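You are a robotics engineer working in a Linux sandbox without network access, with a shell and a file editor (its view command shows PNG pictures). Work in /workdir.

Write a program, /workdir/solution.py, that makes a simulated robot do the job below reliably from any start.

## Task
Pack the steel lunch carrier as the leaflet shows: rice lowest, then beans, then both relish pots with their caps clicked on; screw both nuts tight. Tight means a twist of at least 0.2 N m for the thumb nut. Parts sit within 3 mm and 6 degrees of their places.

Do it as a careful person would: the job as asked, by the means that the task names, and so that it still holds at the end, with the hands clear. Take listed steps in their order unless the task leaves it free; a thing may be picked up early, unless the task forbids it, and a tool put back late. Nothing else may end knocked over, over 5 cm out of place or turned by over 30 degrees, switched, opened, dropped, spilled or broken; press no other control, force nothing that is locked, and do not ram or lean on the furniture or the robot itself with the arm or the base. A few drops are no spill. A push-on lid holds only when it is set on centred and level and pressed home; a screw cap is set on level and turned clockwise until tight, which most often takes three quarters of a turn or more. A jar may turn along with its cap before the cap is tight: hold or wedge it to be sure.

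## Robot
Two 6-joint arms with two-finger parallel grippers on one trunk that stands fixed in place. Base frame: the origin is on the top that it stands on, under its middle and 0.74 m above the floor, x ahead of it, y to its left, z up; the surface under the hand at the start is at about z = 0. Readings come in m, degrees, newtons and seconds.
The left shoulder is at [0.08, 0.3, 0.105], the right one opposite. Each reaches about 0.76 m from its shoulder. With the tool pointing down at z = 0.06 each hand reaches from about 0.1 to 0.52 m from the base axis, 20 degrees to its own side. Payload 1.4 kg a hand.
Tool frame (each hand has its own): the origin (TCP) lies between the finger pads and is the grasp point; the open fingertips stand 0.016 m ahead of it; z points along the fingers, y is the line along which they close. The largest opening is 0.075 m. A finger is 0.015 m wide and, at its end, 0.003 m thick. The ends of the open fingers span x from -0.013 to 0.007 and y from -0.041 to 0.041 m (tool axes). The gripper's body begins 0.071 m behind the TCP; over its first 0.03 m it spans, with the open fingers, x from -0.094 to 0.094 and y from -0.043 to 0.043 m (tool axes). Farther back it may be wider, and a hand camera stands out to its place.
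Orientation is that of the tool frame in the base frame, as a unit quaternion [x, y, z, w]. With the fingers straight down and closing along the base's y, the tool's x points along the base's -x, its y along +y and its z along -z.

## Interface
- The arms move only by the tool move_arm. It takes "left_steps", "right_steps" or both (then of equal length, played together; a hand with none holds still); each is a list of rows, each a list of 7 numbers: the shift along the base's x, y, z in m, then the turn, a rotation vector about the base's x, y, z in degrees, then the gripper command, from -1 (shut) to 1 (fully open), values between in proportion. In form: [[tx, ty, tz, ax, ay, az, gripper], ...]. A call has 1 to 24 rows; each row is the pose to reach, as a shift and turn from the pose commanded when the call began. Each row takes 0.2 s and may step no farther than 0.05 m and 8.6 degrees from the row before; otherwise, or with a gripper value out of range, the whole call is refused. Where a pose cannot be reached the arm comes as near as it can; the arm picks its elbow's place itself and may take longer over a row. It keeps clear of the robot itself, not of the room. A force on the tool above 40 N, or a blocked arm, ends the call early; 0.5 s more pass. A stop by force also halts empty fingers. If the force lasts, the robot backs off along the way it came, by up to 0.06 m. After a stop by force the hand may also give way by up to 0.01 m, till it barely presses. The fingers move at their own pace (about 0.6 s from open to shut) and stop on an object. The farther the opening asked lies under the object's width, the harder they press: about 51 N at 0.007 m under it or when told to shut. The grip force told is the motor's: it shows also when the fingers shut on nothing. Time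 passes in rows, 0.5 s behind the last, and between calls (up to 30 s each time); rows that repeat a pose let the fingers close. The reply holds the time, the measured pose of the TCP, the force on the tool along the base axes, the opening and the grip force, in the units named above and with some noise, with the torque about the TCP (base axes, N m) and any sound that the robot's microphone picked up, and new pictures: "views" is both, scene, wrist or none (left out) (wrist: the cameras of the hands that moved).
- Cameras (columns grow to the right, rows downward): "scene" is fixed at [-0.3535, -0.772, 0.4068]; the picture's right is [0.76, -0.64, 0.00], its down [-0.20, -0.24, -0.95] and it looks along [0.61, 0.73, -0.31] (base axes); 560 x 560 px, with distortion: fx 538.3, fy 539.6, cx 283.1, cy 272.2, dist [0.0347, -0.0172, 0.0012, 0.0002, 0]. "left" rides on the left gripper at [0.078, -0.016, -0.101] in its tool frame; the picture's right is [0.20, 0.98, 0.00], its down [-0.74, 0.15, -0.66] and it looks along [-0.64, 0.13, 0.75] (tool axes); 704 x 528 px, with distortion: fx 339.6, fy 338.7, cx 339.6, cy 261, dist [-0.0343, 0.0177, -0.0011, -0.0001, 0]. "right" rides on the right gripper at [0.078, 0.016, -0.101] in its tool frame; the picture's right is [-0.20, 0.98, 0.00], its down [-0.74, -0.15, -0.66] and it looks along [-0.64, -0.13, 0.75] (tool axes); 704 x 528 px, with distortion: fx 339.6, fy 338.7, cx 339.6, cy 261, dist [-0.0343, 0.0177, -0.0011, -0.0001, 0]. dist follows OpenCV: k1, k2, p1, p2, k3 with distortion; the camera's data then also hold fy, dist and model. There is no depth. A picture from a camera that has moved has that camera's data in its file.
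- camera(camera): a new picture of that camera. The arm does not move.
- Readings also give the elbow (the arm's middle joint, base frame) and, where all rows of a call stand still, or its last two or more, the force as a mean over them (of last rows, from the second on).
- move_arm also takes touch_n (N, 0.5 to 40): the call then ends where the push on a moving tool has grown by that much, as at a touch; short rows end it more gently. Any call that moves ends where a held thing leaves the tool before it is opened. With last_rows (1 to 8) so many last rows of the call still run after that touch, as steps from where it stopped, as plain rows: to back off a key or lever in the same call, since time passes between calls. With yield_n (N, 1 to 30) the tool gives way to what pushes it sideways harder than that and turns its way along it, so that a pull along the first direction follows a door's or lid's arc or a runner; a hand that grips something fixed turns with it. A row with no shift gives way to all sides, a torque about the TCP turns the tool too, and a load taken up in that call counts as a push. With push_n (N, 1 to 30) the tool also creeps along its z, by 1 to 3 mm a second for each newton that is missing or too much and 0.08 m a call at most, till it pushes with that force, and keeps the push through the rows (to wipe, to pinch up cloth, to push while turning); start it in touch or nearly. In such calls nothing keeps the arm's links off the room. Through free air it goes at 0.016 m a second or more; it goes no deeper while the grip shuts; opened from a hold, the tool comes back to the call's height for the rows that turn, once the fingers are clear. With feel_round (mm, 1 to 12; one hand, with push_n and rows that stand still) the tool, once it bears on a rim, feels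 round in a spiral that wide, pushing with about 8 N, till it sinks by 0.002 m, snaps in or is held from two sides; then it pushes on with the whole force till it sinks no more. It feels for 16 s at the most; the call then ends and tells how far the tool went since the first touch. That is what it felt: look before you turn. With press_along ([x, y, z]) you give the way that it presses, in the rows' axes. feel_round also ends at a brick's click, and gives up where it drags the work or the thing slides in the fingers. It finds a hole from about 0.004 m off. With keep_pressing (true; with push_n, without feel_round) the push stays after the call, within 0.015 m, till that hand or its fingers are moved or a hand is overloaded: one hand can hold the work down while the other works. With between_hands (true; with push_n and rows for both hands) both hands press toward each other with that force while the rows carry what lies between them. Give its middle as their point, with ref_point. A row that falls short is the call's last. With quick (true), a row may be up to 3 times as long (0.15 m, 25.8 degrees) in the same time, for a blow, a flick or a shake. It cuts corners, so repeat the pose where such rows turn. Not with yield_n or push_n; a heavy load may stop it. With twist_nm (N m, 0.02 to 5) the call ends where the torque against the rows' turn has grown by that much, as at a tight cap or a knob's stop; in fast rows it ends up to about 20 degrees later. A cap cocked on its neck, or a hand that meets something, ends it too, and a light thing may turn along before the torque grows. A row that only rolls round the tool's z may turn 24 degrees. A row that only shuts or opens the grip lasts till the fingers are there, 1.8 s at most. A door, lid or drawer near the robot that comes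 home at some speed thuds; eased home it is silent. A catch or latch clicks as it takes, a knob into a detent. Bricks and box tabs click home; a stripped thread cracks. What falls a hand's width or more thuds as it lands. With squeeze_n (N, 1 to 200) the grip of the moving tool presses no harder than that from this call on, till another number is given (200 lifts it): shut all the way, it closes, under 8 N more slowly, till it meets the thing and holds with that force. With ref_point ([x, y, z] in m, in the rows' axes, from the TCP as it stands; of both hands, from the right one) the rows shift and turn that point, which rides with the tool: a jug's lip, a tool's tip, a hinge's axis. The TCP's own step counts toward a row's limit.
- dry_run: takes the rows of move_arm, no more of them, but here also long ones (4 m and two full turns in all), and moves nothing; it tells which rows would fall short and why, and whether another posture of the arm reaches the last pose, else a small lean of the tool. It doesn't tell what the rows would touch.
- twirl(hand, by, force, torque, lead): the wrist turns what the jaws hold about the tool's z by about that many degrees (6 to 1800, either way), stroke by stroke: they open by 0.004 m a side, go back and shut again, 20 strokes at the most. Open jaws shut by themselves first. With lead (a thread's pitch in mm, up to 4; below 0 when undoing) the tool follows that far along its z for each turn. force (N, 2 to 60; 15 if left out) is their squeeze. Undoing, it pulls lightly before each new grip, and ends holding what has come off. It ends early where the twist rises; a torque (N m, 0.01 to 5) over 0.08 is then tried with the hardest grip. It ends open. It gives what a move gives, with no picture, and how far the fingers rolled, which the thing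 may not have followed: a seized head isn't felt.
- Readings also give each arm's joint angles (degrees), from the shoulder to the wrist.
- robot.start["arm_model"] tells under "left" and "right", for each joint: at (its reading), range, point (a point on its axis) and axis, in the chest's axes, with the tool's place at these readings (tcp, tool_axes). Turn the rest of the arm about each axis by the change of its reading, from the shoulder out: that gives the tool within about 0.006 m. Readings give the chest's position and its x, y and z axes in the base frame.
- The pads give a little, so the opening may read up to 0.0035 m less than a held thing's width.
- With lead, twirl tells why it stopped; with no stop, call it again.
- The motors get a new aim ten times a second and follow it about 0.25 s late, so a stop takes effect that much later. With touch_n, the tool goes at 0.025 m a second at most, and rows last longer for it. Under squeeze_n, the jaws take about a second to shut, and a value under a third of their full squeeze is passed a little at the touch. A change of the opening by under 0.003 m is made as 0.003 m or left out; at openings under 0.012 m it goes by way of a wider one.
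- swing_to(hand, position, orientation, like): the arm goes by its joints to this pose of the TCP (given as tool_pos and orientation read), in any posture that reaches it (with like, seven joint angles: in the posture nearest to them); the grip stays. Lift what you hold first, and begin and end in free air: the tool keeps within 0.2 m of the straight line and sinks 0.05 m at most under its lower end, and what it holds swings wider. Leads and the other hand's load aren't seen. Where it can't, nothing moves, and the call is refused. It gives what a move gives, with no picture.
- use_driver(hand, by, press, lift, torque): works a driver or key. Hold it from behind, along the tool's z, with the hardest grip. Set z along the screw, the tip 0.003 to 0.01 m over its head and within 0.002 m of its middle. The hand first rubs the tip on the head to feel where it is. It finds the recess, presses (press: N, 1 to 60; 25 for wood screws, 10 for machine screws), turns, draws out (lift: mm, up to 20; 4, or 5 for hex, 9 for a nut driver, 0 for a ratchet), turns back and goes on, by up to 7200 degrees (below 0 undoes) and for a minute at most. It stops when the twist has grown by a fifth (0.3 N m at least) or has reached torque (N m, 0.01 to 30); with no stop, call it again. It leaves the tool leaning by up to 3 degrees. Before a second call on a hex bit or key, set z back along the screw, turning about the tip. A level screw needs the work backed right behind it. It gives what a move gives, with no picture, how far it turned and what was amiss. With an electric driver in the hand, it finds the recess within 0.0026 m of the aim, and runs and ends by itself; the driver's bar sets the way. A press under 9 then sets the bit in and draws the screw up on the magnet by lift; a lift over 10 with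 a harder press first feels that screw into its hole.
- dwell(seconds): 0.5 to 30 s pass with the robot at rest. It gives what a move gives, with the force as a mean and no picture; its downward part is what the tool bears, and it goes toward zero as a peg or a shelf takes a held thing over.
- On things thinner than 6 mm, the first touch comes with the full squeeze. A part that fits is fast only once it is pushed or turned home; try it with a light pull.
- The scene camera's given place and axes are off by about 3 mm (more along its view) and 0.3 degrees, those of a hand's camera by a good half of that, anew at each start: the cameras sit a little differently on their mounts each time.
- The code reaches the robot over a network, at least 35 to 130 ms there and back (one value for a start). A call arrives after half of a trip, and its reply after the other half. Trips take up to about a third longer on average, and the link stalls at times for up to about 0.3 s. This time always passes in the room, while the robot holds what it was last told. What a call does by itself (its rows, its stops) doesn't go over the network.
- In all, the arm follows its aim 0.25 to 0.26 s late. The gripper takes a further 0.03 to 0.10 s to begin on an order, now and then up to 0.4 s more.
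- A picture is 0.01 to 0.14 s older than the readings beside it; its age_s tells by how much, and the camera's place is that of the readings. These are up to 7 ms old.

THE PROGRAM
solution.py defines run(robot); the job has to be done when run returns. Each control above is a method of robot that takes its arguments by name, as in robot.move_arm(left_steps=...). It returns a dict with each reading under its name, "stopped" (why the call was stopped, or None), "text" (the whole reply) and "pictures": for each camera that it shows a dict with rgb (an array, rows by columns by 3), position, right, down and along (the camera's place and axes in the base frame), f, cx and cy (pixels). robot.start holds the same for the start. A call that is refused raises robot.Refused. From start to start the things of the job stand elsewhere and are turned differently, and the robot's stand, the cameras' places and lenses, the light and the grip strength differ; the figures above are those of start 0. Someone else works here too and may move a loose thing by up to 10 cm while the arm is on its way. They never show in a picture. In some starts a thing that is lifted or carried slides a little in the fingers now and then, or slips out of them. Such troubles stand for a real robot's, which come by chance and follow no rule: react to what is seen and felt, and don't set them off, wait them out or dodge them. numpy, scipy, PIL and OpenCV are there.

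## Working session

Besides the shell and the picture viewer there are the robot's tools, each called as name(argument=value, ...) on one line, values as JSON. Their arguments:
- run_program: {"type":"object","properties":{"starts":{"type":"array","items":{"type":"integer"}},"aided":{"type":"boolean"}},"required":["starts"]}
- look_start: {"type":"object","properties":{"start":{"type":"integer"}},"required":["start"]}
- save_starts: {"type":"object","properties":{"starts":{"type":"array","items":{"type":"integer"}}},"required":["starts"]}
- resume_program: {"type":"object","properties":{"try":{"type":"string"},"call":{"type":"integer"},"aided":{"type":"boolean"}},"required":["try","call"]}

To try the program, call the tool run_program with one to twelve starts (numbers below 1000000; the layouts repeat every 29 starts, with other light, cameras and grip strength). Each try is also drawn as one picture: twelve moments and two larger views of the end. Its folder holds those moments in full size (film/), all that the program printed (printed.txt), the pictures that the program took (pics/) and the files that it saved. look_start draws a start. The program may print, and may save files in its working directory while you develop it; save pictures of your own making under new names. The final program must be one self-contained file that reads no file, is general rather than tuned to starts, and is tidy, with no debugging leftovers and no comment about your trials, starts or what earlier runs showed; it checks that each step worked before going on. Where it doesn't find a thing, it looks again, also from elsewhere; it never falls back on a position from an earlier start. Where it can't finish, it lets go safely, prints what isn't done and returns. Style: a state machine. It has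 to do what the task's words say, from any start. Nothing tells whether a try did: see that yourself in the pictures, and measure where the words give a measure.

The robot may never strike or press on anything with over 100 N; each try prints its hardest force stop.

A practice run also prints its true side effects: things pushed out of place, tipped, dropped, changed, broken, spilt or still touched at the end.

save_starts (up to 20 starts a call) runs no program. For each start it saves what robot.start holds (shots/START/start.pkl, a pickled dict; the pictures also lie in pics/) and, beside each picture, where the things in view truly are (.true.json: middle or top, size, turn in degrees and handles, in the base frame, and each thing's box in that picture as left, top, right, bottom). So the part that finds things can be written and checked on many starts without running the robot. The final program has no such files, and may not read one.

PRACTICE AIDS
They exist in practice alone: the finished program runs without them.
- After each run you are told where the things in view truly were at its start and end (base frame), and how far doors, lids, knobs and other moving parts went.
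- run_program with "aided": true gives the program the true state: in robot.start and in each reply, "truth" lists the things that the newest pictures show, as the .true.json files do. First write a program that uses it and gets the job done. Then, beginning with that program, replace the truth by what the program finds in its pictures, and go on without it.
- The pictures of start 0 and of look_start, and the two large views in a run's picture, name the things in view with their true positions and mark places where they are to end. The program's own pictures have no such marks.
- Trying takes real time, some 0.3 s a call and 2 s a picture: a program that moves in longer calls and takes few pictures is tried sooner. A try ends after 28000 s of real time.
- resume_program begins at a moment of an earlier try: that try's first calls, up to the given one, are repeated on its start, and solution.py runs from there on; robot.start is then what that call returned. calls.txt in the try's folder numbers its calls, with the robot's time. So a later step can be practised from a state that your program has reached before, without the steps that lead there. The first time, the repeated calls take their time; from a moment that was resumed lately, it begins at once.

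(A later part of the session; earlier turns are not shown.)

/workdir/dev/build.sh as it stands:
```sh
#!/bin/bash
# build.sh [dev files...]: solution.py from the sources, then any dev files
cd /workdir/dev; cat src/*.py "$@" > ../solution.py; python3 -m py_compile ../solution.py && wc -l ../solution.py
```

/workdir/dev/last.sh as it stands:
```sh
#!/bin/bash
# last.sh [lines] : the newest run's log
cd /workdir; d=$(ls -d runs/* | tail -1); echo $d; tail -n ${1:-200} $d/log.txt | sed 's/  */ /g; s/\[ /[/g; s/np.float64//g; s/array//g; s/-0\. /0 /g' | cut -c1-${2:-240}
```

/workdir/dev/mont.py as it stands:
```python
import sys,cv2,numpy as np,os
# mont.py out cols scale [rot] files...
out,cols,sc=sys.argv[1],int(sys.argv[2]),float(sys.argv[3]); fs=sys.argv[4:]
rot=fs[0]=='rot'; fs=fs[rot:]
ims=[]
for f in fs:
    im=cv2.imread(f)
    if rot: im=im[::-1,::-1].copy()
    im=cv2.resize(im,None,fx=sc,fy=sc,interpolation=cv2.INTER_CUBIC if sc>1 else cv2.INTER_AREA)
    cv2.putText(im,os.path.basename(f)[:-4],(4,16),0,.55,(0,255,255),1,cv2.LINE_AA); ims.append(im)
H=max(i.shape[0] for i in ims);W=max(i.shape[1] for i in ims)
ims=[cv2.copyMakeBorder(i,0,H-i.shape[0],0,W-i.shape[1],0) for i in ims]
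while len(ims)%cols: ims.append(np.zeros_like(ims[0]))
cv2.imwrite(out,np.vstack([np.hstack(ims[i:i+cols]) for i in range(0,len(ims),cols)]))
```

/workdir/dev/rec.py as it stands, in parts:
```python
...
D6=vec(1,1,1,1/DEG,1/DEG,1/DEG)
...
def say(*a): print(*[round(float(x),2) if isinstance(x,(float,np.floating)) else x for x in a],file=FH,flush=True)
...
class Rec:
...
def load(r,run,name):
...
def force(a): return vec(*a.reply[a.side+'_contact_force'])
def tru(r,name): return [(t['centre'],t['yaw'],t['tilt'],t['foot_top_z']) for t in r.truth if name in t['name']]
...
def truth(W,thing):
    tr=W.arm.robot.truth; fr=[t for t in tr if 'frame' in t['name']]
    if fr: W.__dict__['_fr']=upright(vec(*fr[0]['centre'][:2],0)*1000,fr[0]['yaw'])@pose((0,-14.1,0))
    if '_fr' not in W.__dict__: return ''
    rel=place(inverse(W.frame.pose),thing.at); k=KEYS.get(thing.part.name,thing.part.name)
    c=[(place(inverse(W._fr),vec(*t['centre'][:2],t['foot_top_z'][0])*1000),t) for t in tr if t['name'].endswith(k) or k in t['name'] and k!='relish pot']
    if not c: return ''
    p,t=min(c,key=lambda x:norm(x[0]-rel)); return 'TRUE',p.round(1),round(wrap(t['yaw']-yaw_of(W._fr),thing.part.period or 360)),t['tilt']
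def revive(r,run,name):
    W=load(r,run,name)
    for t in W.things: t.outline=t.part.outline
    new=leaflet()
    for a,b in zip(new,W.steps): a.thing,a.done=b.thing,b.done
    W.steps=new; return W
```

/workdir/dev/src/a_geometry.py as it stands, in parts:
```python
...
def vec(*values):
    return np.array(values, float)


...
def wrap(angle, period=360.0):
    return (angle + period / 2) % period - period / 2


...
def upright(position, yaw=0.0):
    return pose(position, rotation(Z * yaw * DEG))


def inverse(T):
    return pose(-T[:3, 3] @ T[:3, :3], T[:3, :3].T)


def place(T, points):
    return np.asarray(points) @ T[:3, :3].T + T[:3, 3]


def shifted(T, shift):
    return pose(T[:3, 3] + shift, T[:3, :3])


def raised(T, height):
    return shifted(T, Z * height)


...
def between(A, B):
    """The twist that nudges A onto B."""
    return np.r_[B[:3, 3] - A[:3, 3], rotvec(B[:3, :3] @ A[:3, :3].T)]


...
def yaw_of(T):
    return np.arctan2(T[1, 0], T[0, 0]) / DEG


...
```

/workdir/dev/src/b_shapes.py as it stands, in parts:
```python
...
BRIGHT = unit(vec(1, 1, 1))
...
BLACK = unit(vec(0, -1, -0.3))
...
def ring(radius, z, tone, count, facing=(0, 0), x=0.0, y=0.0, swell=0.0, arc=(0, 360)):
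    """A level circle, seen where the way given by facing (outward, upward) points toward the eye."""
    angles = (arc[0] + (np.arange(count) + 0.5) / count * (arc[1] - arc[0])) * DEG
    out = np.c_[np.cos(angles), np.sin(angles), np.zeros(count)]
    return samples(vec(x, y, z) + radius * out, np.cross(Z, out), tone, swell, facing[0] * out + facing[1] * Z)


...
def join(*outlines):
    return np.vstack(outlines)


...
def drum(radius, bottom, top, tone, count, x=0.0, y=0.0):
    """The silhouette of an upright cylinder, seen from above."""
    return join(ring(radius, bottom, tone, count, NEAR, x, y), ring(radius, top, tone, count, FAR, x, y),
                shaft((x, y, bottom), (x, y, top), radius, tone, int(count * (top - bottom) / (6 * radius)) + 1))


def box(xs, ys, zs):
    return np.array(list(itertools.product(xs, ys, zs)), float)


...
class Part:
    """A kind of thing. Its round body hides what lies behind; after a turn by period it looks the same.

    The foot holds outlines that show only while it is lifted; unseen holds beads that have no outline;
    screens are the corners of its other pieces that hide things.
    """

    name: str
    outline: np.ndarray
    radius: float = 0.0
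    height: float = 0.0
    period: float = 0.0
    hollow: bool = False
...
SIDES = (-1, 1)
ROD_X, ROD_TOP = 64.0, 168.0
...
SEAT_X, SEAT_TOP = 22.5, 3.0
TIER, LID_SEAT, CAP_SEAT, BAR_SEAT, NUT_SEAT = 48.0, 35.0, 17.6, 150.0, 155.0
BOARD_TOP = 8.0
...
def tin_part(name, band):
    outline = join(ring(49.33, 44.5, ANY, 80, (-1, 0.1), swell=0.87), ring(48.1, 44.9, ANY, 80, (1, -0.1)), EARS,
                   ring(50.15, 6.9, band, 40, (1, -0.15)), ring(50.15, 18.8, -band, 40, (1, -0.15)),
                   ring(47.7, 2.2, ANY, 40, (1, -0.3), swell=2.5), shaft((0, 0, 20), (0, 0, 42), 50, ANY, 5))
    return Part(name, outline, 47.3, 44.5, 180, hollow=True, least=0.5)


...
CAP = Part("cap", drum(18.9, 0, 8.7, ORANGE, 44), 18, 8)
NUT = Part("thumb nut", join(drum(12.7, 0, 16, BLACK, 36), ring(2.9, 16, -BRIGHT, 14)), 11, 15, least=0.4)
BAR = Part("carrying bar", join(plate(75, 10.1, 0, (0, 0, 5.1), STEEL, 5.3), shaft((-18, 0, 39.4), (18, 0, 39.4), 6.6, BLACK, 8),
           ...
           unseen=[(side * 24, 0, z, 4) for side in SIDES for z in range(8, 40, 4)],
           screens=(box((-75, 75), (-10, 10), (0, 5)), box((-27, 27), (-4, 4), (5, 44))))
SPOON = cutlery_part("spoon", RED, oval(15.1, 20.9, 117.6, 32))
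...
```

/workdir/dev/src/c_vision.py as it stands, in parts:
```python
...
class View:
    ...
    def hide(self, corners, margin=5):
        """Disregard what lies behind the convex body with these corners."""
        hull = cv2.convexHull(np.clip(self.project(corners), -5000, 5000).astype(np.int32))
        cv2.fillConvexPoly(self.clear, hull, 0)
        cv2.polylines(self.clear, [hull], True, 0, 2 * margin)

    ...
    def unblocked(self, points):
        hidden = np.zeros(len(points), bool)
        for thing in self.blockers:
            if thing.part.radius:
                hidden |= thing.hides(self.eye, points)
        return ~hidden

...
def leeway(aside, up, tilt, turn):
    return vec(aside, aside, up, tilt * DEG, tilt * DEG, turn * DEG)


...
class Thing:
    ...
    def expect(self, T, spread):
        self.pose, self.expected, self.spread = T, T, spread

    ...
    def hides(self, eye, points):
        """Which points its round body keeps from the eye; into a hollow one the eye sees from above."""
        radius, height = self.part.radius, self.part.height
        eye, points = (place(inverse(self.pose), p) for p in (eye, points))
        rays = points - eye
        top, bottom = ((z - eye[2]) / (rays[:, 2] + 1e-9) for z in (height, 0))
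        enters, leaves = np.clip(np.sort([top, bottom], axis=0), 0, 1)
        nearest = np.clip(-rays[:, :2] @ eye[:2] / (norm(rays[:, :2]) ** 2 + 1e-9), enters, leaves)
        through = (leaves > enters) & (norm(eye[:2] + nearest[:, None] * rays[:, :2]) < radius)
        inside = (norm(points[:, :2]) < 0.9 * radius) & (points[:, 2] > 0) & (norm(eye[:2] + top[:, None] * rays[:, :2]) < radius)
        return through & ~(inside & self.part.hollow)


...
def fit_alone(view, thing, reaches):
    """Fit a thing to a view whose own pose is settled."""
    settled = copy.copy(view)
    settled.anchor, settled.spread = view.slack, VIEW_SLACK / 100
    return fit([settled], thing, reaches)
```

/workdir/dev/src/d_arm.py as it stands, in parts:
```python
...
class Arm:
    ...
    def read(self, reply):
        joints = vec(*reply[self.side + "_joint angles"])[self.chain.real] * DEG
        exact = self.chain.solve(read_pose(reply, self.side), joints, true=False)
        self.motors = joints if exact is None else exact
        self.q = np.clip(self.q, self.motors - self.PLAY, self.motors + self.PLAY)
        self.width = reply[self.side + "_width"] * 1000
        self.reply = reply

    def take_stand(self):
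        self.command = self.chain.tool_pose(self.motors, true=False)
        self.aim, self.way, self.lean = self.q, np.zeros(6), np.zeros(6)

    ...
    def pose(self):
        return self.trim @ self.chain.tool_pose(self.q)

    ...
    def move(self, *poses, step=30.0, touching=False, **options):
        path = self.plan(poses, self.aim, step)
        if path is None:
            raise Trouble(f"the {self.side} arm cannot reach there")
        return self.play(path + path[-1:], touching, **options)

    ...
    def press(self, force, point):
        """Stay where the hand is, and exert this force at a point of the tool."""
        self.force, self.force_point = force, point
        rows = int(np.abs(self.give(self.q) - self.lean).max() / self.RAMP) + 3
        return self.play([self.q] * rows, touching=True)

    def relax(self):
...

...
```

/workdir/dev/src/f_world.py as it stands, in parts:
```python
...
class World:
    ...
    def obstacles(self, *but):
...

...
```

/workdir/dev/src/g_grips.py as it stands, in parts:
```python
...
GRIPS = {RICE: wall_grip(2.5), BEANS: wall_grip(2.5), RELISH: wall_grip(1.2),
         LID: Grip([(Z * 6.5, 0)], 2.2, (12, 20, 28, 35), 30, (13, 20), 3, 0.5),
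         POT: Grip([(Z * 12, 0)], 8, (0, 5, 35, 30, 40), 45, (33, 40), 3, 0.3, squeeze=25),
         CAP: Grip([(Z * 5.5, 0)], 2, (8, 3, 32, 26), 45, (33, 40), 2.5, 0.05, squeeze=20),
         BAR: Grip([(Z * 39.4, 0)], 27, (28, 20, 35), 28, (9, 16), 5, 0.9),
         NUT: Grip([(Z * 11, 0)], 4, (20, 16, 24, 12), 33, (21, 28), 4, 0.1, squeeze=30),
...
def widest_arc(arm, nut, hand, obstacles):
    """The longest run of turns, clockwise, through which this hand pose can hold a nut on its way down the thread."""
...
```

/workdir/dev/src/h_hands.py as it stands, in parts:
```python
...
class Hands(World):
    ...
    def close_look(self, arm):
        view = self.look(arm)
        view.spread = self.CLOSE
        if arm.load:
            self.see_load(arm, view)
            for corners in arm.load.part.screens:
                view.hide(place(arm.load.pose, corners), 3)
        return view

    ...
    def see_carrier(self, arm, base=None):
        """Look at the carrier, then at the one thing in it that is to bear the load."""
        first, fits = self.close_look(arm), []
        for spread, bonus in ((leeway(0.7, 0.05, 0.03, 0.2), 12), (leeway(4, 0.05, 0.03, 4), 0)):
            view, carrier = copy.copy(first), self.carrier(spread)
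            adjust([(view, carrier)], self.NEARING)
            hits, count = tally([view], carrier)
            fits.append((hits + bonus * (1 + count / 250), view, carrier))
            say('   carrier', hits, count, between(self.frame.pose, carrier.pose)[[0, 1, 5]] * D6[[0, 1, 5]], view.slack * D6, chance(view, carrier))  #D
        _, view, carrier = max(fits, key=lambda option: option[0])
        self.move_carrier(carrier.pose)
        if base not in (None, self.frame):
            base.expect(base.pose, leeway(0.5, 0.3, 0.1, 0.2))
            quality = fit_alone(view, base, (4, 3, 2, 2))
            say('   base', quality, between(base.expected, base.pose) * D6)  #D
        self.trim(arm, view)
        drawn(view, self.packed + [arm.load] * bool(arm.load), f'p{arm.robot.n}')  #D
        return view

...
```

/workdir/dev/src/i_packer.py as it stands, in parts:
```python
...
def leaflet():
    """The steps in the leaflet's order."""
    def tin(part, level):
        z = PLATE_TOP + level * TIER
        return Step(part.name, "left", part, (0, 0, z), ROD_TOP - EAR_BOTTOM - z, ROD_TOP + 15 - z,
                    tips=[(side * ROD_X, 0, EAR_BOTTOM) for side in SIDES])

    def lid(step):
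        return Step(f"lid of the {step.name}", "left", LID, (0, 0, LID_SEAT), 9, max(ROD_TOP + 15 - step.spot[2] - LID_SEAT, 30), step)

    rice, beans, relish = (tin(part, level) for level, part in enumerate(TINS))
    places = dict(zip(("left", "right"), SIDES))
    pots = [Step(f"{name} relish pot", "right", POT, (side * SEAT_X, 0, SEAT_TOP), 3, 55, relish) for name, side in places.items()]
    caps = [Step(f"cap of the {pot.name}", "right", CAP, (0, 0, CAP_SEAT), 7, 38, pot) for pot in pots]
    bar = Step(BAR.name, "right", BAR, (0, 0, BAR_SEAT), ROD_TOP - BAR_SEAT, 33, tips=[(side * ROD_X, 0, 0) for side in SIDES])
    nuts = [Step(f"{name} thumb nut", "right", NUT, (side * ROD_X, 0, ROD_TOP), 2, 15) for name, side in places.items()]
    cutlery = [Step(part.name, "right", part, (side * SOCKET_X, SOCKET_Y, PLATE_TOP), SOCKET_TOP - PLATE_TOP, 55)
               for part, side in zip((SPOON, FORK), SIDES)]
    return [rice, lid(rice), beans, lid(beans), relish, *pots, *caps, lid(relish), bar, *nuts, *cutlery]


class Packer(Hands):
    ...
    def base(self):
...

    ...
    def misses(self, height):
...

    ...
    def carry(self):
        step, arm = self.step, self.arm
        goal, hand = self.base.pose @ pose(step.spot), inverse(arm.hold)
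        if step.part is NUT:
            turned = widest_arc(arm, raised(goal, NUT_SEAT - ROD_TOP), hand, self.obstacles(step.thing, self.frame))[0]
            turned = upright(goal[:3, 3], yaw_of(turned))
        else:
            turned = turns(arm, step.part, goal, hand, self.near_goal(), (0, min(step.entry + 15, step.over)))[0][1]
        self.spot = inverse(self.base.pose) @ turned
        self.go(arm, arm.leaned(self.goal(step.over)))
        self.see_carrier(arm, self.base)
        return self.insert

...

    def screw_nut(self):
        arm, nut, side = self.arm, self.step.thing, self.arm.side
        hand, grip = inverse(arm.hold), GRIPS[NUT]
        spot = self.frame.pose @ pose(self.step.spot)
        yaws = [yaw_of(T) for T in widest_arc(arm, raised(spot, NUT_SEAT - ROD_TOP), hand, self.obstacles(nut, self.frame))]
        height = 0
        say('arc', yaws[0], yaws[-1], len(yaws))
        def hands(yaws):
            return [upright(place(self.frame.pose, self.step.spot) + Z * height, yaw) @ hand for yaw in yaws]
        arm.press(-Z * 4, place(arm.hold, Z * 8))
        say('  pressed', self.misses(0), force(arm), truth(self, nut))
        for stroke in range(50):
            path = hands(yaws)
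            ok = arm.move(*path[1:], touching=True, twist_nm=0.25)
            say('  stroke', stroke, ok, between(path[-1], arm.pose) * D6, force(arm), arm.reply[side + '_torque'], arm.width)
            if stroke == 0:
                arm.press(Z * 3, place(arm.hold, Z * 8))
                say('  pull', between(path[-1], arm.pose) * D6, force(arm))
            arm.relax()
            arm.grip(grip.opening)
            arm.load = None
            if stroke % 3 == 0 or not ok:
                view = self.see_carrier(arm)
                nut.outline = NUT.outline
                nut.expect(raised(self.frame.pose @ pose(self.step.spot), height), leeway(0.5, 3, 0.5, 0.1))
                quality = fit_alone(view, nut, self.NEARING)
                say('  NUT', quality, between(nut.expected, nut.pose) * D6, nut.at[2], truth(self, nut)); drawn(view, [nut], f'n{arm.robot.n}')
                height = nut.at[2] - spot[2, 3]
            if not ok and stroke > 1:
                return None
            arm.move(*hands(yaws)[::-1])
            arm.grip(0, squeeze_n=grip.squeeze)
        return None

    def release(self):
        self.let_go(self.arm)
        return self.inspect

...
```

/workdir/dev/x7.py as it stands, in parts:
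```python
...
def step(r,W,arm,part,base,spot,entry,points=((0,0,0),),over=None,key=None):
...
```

View /tmp/m.png

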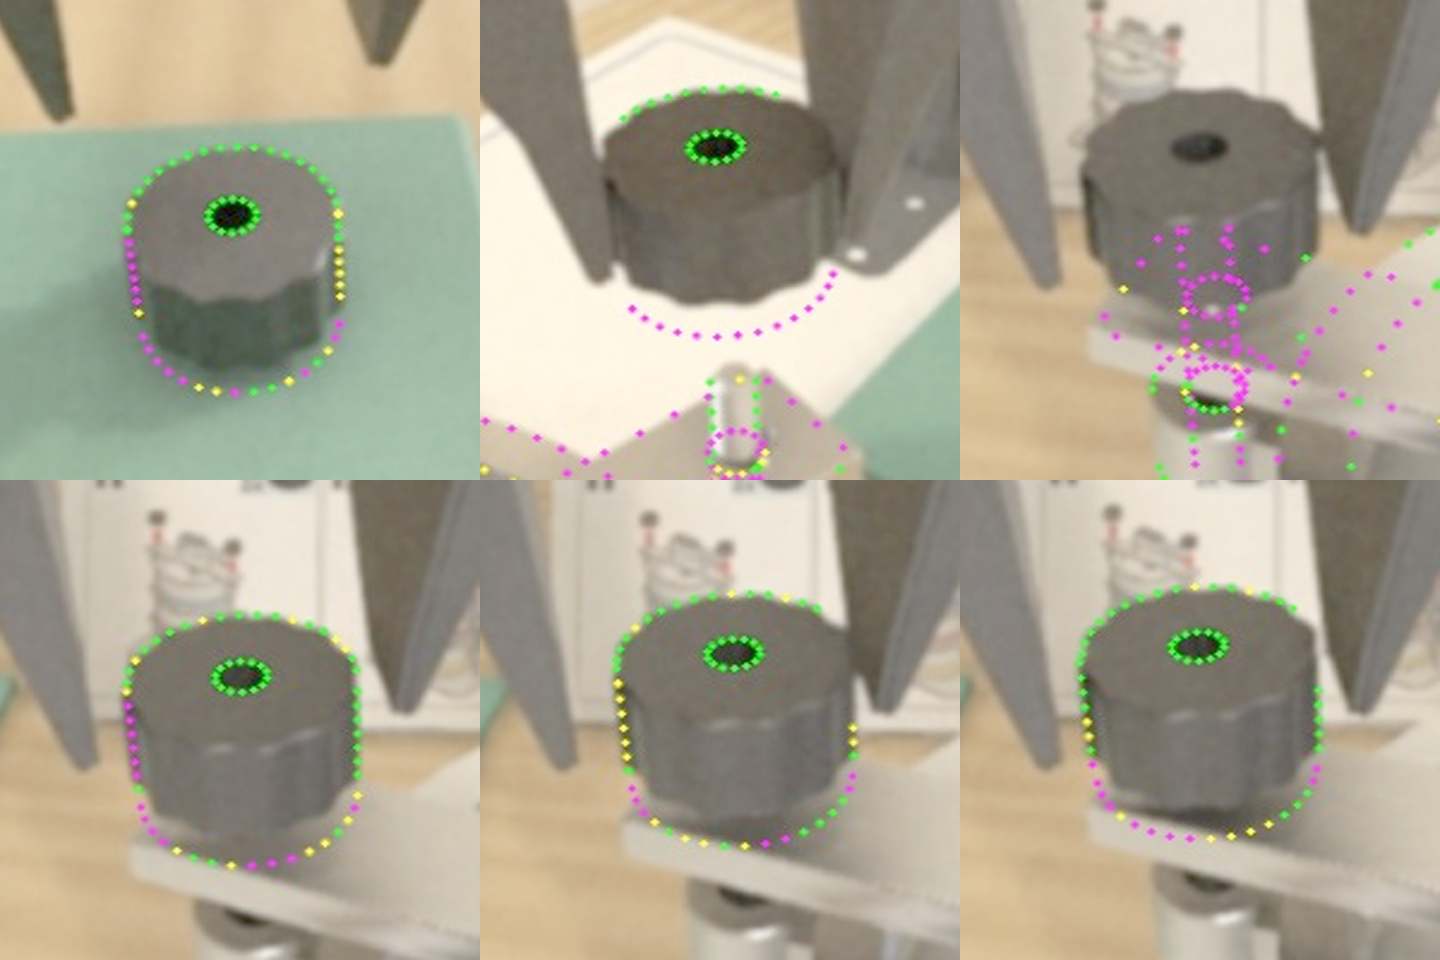

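```bash
cd /workdir/dev; python3 - <<'E'
p='src/b_shapes.py'; s=open(p).read()
s=s.replace("screens are the corners of its other pieces that hide things.","screens are boxes, as middle and half size, in its other pieces that hide things.")
s=s.replace('''screens=(box((-75, 75), (-10, 10), (0, 5)), box((-27, 27), (-4, 4), (5, 44))))''','''screens=[((0, 0, 2.5), (74.5, 9.6, 2.2)), ((0, 0, 39.4), (18, 4.6, 4.6)), *[((side * 24, 0, 22), (3, 3, 18)) for side in SIDES]])''')
s=s.replace('''    return Part(name, outline, 47.3, 44.5, 180, hollow=True, least=0.5)''','''    return Part(name, outline, 47.3, 44.5, 180, hollow=True, least=0.5,
                screens=[((side * ROD_X, 0, 33), (5.2, 5.2, 5.4)) for side in SIDES])''')
s=s.replace('''join(drum(12.7, 0, 16, BLACK, 36), ring(2.9, 16, -BRIGHT, 14)), 11, 15, least=0.4)''','''join(drum(12.7, 4, 16, BLACK, 36), ring(2.9, 16, -BRIGHT, 14)), 11, 15, least=0.45)''')
s=s.replace("TIER, LID_SEAT, CAP_SEAT, BAR_SEAT, NUT_SEAT = 48.0, 35.0, 17.6, 150.0, 155.0","TIER, LID_SEAT, CAP_SEAT, BAR_SEAT = 48.0, 35.0, 17.6, 150.0\nTHREAD_START, NUT_SEAT, THREAD_LEAD = 162.0, 155.0, 1.0")
open(p,'w').write(s)

p='src/c_vision.py'; s=open(p).read()
s=s.replace('''            if thing.part.radius:
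                hidden |= thing.hides(self.eye, points)''','''            hidden |= thing.hides(self.eye, points)''')
s=s.replace('''        """Which points its round body keeps from the eye; into a hollow one the eye sees from above."""''','''        """Which points it keeps from the eye; into a hollow body the eye sees from above."""''')
s=s.replace('''        return through & ~(inside & self.part.hollow)
''','''        hidden = through & ~(inside & self.part.hollow)
        for middle, half in self.part.screens:
            enters, leaves = np.sort([(vec(*middle) + side * vec(*half) - eye) / (rays + 1e-9) for side in SIDES], axis=0)
            hidden |= np.maximum(enters.max(1), 0) < np.minimum(leaves.min(1), 1)
        return hidden
''')
open(p,'w').write(s)

p='src/h_hands.py'; s=open(p).read()
s=s.replace('''            for corners in arm.load.part.screens:
                view.hide(place(arm.load.pose, corners), 3)
''','')
s=s.replace('''        if base not in (None, self.frame):
            base.expect(base.pose, leeway(0.5, 0.3, 0.1, 0.2))
            quality = fit_alone(view, base, (4, 3, 2, 2))''','''        if base:
            base.expect(base.pose, leeway(0.5, 0.1, 0.03, 0.3))
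            quality = fit_alone(view, base, (4, 3, 2, 2))''')
open(p,'w').write(s)

p='src/i_packer.py'; s=open(p).read()
s=s.replace("(side * ROD_X, 0, ROD_TOP), 2, 15)","(side * ROD_X, 0, THREAD_START), 7, 21)")
s=s.replace("raised(goal, NUT_SEAT - ROD_TOP), hand, self.obstacles(step.thing, self.frame))[0]","raised(goal, NUT_SEAT - THREAD_START), hand, self.obstacles(step.thing, self.frame))[0]")
a=s.index('    def screw_nut'); b=s.index('    def release')
s=s[:a]+'''    def screw_nut(self):
        arm, nut, side = self.arm, self.step.thing, self.arm.side
        hand, grip = inverse(arm.hold), GRIPS[NUT]
        spot = self.frame.pose @ pose(self.step.spot)
        yaws = [yaw_of(T) for T in widest_arc(arm, raised(spot, NUT_SEAT - THREAD_START), hand, self.obstacles(nut, self.frame))]
        say('arc', yaws[0], yaws[-1], len(yaws))
        arm.press(-Z * 4, place(arm.hold, Z * 8))
        say('  pressed', self.misses(0), force(arm), truth(self, nut))
        axis = np.r_[(arm.pose @ arm.hold)[:2, 3], spot[2, 3]]
        for stroke in range(50):
            path = [upright(axis, yaw) @ hand for yaw in yaws]
            ok = arm.move(*path[1:], touching=True, twist_nm=0.15)
            say('  stroke', stroke, ok, between(path[-1], arm.pose) * D6, force(arm), arm.reply[side + '_torque'], arm.width)
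            axis[2] = max(axis[2] - THREAD_LEAD * 5 * (len(yaws) - 1) / 360, spot[2, 3] + NUT_SEAT - THREAD_START)
            if stroke == 0:
                arm.relax()
            arm.grip(grip.opening)
            if not ok:
                arm.robot.camera(camera=side); say(truth(self, nut), tru(arm.robot, 'frame'))
            here = yaw_of(arm.pose @ arm.hold)
            arm.move(*[upright(axis, yaw) @ hand for yaw in yaws[::-1] if wrap(yaw - here) > 0 or yaw == yaws[0]])
            arm.grip(0, squeeze_n=grip.squeeze)
            if not ok:
                break
        for turn in range(1, 16):
            T = upright(axis, yaws[0] - turn) @ hand
            arm.move(T, T, T, touching=True)
            say('  fine', turn, between(T, arm.pose) * D6, force(arm), arm.reply[side + '_torque'], arm.width)
            if abs(arm.reply[side + '_torque'][2]) > 0.5:
                break
        self.spot = shifted(self.spot, Z * (NUT_SEAT - THREAD_START))
        arm.take_stand()
        return self.release

'''+s[b:]
open(p,'w').write(s)
E
cat > x10.py <<'E'
def run(robot):
    r=Rec(robot); W=revive(r,'029','s11')
    W.run(W.next_step)
E
./build.sh rec.py x10.py
```

```text
1642 ../solution.py
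```

resume_program(try="029_start3", call=358, aided=true)

```text
start 3: the program ran to its end; ended at 1060 s after 220 calls; force stops 0; side effects: lunch nut is still touched; lunch handle is still touched; picture: runs/030_start3/film.png
truly, at the start (base frame, m): lunch carrier frame middle [0.196, -0.071, 0.084], turned -105.0 degrees; rice tin middle [0.205, 0.314, 0.031], turned 0.0 degrees; dished tin lid middle [0.363, 0.444, 0.015], turned 180.0 degrees; bean tin middle [0.205, 0.184, 0.031], turned 0.0 degrees; dished tin lid middle [0.363, 0.314, 0.015], turned 180.0 degrees; relish tin middle [0.205, 0.444, 0.031], turned 0.0 degrees; dished tin lid middle [0.363, 0.184, 0.015], turned 180.0 degrees; relish pot middle [0.163, -0.226, 0.02], turned 179.0 degrees; relish pot middle [0.162, -0.294, 0.02], turned 179.0 degrees; carrying bar middle [0.292, -0.273, 0.032], turned -91.0 degrees; red lunch spoon middle [0.321, -0.363, 0.078], turned -91.0 degrees; blue lunch fork middle [0.321, -0.413, 0.077], turned -91.0 degrees; relish pot cap middle [0.231, -0.227, 0.013], turned 179.0 degrees; thumb nut middle [0.161, -0.401, 0.016], turned 179.0 degrees; relish pot cap middle [0.23, -0.295, 0.013], turned 179.0 degrees; thumb nut middle [0.229, -0.402, 0.016], turned 179.0 degrees
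truly, at the end (base frame, m): lunch carrier frame middle [0.196, -0.07, 0.084], turned -105.0 degrees; rice tin middle [0.182, -0.067, 0.029], turned -105.0 degrees; dished tin lid middle [0.181, -0.067, 0.146], turned 88.0 degrees; bean tin middle [0.182, -0.067, 0.077], turned -105.0 degrees; dished tin lid middle [0.182, -0.068, 0.095], turned 125.0 degrees; relish tin middle [0.181, -0.067, 0.125], turned -105.0 degrees; dished tin lid middle [0.181, -0.067, 0.047], turned 170.0 degrees; carrying bar middle [0.177, -0.061, 0.181], turned -110.0 degrees; red lunch spoon middle [0.321, -0.363, 0.078], turned -91.0 degrees; blue lunch fork middle [0.321, -0.413, 0.077], turned -91.0 degrees; thumb nut middle [0.198, -0.004, 0.162], turned 143.0 degrees; thumb nut middle [0.165, -0.125, 0.182], turned -5.0 degrees; large green board middle [0.275, 0.314, 0.004], turned -90.0 degrees; small green board middle [0.247, -0.317, 0.019], turned -91.0 degrees; green checked napkin middle [0.552, 0.398, 0.02], its own corners [[0.562, 0.414, 0.001], [0.458, 0.465, 0.001], [0.479, 0.312, 0.001], [0.632, 0.33, 0.011]], 27% lying open; lunch carrier leaflet middle [0.514, -0.105, 0.133], turned -88.0 degrees
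```

```bash
cd /workdir/dev; ./last.sh 220 170 | grep -v '^>' | grep -v 'stroke \(1\?[2-7]\) True'
```

```text
runs/030_start3
== state s11 at call 358
===== left thumb nut
 suited [(5.5, 20), (5.5, 16), (5.5, 24), (5.5, 12)]
 # 359 dry_run None {'every row is in reach': ''}
 grasp thumb nut 8.85 [150.32 -399.41 7.95] pitch 20.0 yaw -78.47
 loose 0.85 [0.74 1.34 0. 0 0. 0.09] [-0.18 -0.34 -0.25 -0.02 0.04 -0.02]
 shut 25.6 29.9 [0.58 0.58 -0.07 0.01 -0.18 0.13]
 load [0.98, 0.97] 2 [-0.02 -0.03 -0.16 0.16 0.02 0 ] 25.6
 load [0.95, 0.97] 2 [-0.19 0.26 -0.38 -0.62 -0.57 -0.03] 25.6
 carrier 89.4 188 [0.18 -0.09 -0.1 ] [-0.82 0.41 -0.86 -0.04 0.12 0.21] n=188 on=0.48 off=0.12
 carrier 91.1 198 [0.95 -0.46 -0.53] [-0.13 0.07 -0.58 -0.17 0.06 0. ] n=198 on=0.46 off=0.12
 base 0.12 [0 0.03 0. 0. 0 0. ]
 set [0.22 0.8 -0.4 ]
 down 0 [-0.05 0.9 -1.73] [0.1 0.5 2.1]
arc 140.0 20.0 25
 pressed [[0.22 0.53 -1.9 ]] [0.2 2.7 4.8] ('TRUE', ([-64.3, -1.1, 162. ]), 141, 0)
 stroke 0 True [-1.48 0.2 -2.17 -0.11 0.83 -0.1 ] [-0.6 -2.2 1.7] [0.06, 0.16, 0.05] 25.6
 stroke 1 True [-1.45 -0.49 -0.13 0.07 0.51 0.39] [-0.4 -2.2 0.2] [-0.1, 0.01, 0.05] 25.6
 stroke 8 True [-1.31 0.18 0.28 0.12 0.27 0.28] [0.8 -0.5 -0.3] [0.09, 0.11, 0.07] 25.6
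 stroke 9 True [-1.32 0.32 0.41 0.32 0.32 0.5 ] [0.1 -0.9 -0.7] [-0.06, -0.08, -0.03] 25.2
 stroke 10 True [-1.26 0.22 0.01 0.17 0.41 0.55] [0.1 -1.8 0. ] [-0.04, 0.08, 0.06] 25.6
 stroke 11 True [-2.31 -0.33 -0.74 -0.09 0.7 0.5 ] [-0.1 -0.9 0. ] [0.0, 0.08, 0.11] 25.6
 stroke 18 True [-2.4 -0.18 -0.03 0.15 0.26 0.76] [0.7 -0.8 -0.2] [-0.13, 0.04, 0.07] 25.6
 stroke 19 True [-1.3 0.46 0.05 0.31 0.43 0.44] [0.8 -2.6 0.2] [0.13, 0.1, 0.04] 25.6
 stroke 20 True [-0.47 0.43 -0.21 0.29 0.55 0.43] [0.6 -2.5 -2.5] [0.27, 0.06, 0.03] 25.6
 stroke 21 True [-1.53 0.47 0.37 0.18 0.52 0.43] [-0.1 -2.1 0.7] [0.26, 0.02, 0.05] 25.6
 stroke 22 True [3.39 2.14 0.39 0.37 -0.96 -0.08] [1.2 -1.6 -0.1] [0.25, 0.13, 0.05] 25.2
 # 520 move_arm stopped in row 4 (right hand): the torque grew by the amount asked; the commanded pose is now the measured one {'stopped in row 4 (right hand)': 'the torq
 stroke 23 False [7.52 -3.12 0.04 -0.21 -0.01 105.73] [0. -0.7 -0.6] [-0.23, 0.28, 0.14] 25.6
('TRUE', ([-63.3, -0.8, 154. ]), -114, 0) [([0.196, -0.07, 0.084], -105.0, 0, [0.0, 0.168])]
 fine 1 [3.47 -2.27 -0.33 -0.64 -0.82 0.33] [0.5 -2.3 0. ] [0.19, -0.11, 0.05] 25.9
 fine 2 [3.15 -2.22 -0.28 -0.59 -0.7 0.75] [2.2 0.5 1.7] [0.1, -0.08, 0.03] 25.9
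 fine 3 [3.16 -2.51 -0.19 -0.56 -0.93 0.25] [2.6 2.3 2.1] [-0.25, 0.18, 0.04] 25.9
 fine 4 [2.93 -2.34 -0.31 -0.61 -0.77 0.69] [2.1 0.1 1. ] [0.0, -0.01, 0.04] 25.9
 fine 5 [3.24 -2.59 -0.13 -0.74 -0.95 0.64] [1.1 1.3 0.9] [-0.22, 0.1, 0.06] 25.9
 fine 6 [2.97 -2.48 -0.16 -0.83 -0.75 0.67] [2.4 1.4 1.5] [-0.27, 0.2, 0.08] 25.9
 fine 7 [3.04 -2.72 -0.13 -0.86 -0.95 0.55] [2. 2.3 1.9] [-0.23, 0.17, 0.06] 25.9
 fine 8 [2.69 -2.71 -0.38 -0.51 -0.96 0.8 ] [1.3 -0.1 0. ] [0.09, -0.1, 0.05] 25.9
 fine 9 [2.62 -2.86 -0.41 -0.65 -0.85 0.52] [1. 0.3 -3.1] [-0.03, 0.02, 0.05] 25.9
 fine 10 [2.9 -3.12 -0.47 -0.9 -0.81 0.84] [-0.3 -0.3 -2.9] [0.11, -0.08, 0.04] 25.9
 fine 11 [2.7 -3.2 -0.33 -0.67 -0.89 0.42] [1.5 1.2 2.3] [-0.04, 0.06, 0.04] 25.9
 fine 12 [2.42 -3.01 -0.43 -0.81 -0.94 0.8 ] [0.1 -0.1 5.3] [0.01, 0.13, 0.13] 25.9
 fine 13 [1.95 -3.22 -0.27 -0.89 -0.71 0.72] [2. 1.7 1.6] [-0.31, 0.23, 0.15] 25.9
 fine 14 [1.91 -3.4 -0.19 -0.72 -0.72 0.41] [3.2 2.4 1.7] [-0.27, 0.28, 0.13] 25.9
 fine 15 [2.28 -3.55 -0.28 -0.83 -0.79 0.98] [1.3 1.1 1.3] [0.1, 0.05, 0.13] 25.9
 carrier 21.38 108 [-0.16 -0.02 -0.02] [0.73 0.1 0.35 -0.18 0.03 0.03] n=108 on=0.20 off=0.14
 carrier 20.68 102 [-1.48 0.47 -0.71] [0.21 -0.07 0.74 -0.17 0.17 0. ] n=102 on=0.20 off=0.10
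 base 0.02 [0.08 0.08 0. 0 0. -0.02]
 PLACED left thumb nut 0.73 [1.42 -0.14 -0.44 -0.7 0.16 0 ] ('TRUE', ([-64.3, -1.1, 154. ]), -116, 0)
== state s12 at call 544
===== right thumb nut
 suited [(5.5, 20), (5.5, 16), (5.5, 24), (5.5, 12)]
 # 545 dry_run None {'right hand would fall short': "row 1, 2 (row 1: the arm would meet the robot's body; short by 0.134 m and 53.0 degrees; another posture of the arm r
 grasp thumb nut 8.89 [217.75 -400.07 8.01] pitch 20.0 yaw -55.4
 loose 0.86 [0.08 1.23 0. 0. 0 0.07] [-0.02 -0.31 -0.29 -0.02 0.04 -0.01]
 shut 25.9 30.4 [0.99 -0.04 0.28 0.25 -0.41 -0.07]
 load [0.98, 1.0] 2 [0.37 -0.75 -0.08 0.44 0.65 0. ] 25.9
 load [0.92, 0.86] 2 [0 -0.05 -0.07 0.03 -0.01 0 ] 25.9
 carrier 235.65 429 [-0.1 0.56 -0.01] [0.47 -2.58 -2.01 0.88 0.32 0.04] n=429 on=0.55 off=0.17
 carrier 204.56 391 [-0.48 2.79 -0.16] [0.07 -0.39 -1.46 0.75 0.35 0. ] n=391 on=0.52 off=0.16
 base 0.66 [0.07 0.2 0.01 0. 0 0.01]
 set [0.08 4.46 5.36]
 down 0 [-0.33 4.56 11.08] [-1.9 -2. 26.2]
TROUBLE the right thumb nut does not go in 566
 set [0.41 1.22 -1.85]
 down 0 [0.57 1.92 8.33] [-0.9 1.6 15.7]
TROUBLE the right thumb nut does not go in 572
 set [0.09 1.81 3.8 ]
 down 0 [0.5 1.59 6.1 ] [-0.1 0.5 19.5]
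TROUBLE the right thumb nut does not go in 578
```

```bash
cd /workdir/runs/030_start3; ls *.jpg pics | tr '\n' ' '; python3 ../../dev/mont.py /tmp/m.png 2 0.7 $(ls p*.jpg | sed -n '2p;3p;5p') $(ls film/*.png | tail -1) 2>&1 | tail -1
```

```text
p363.jpg p373.jpg p544.jpg p549.jpg p560.jpg  pics: 410_right.json 410_right.png 416_right.json 416_right.png 422_right.json 422_right.png 426_right.json 426_right.png 585_right.json 585_right.png 608_right.json 608_right.png 613_right.json 613_right.png 620_right.json 620_right.png 625_right.json 625_right.png 
```

View /tmp/m.png

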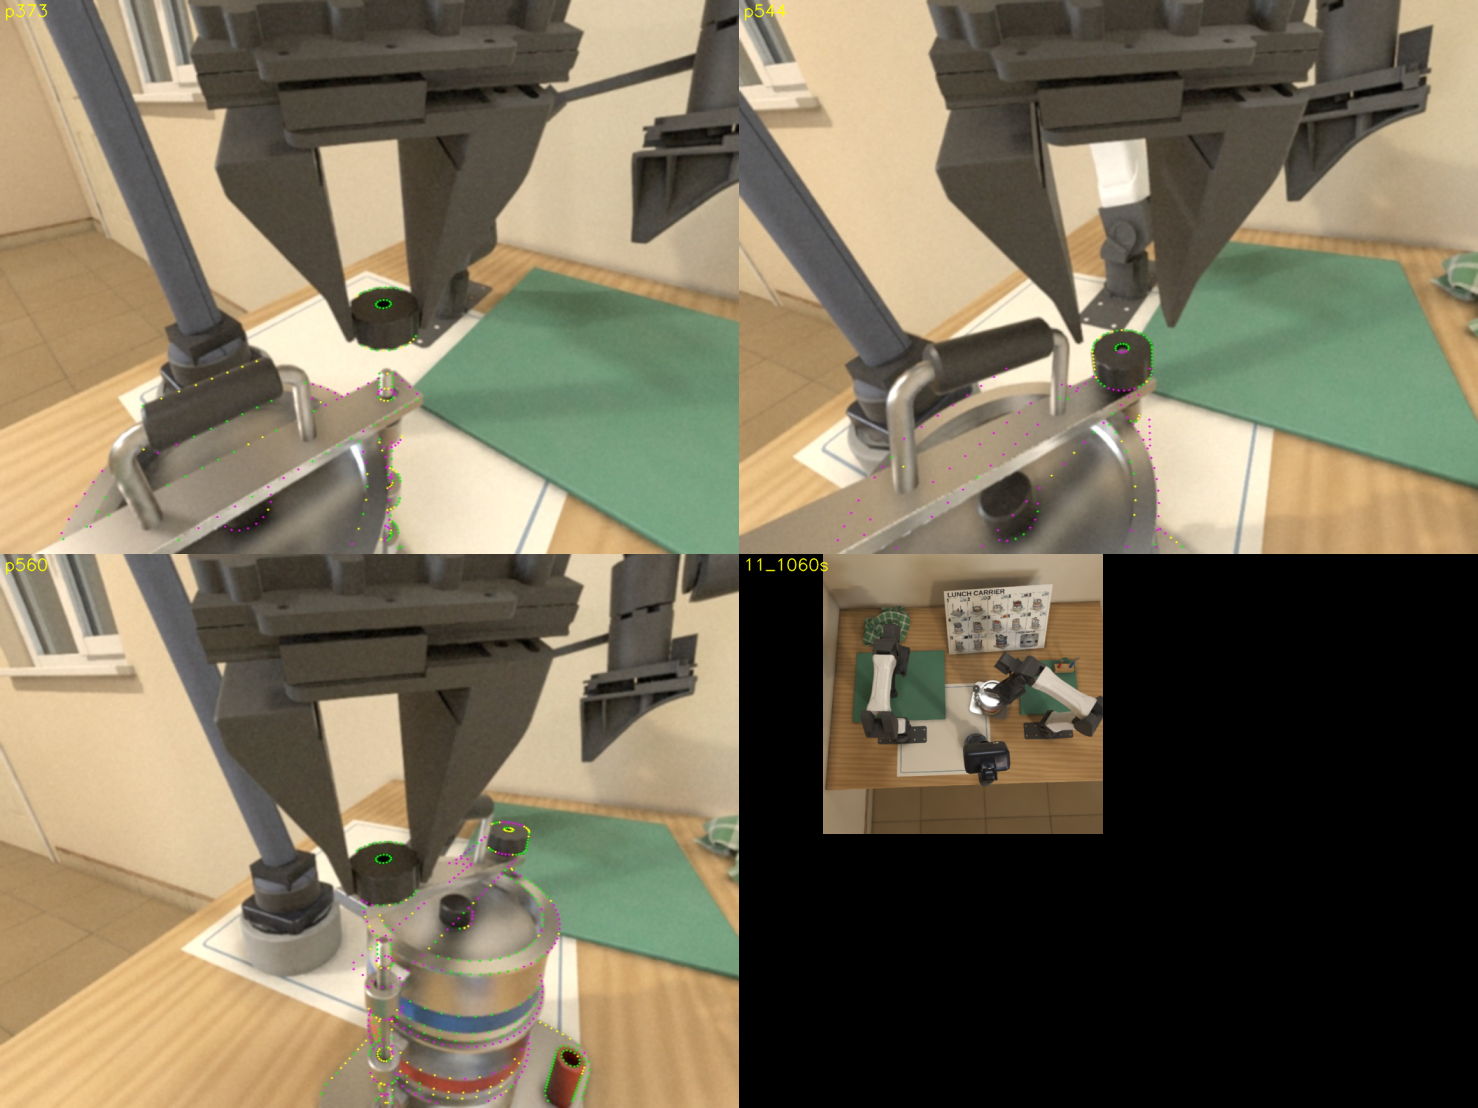

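```bash
cd /workdir/runs/027_start3; python3 ../../dev/mont.py /tmp/m.png 2 0.6 p159.jpg p162.jpg 2>&1 | tail -1
```

```text
(no output)
```

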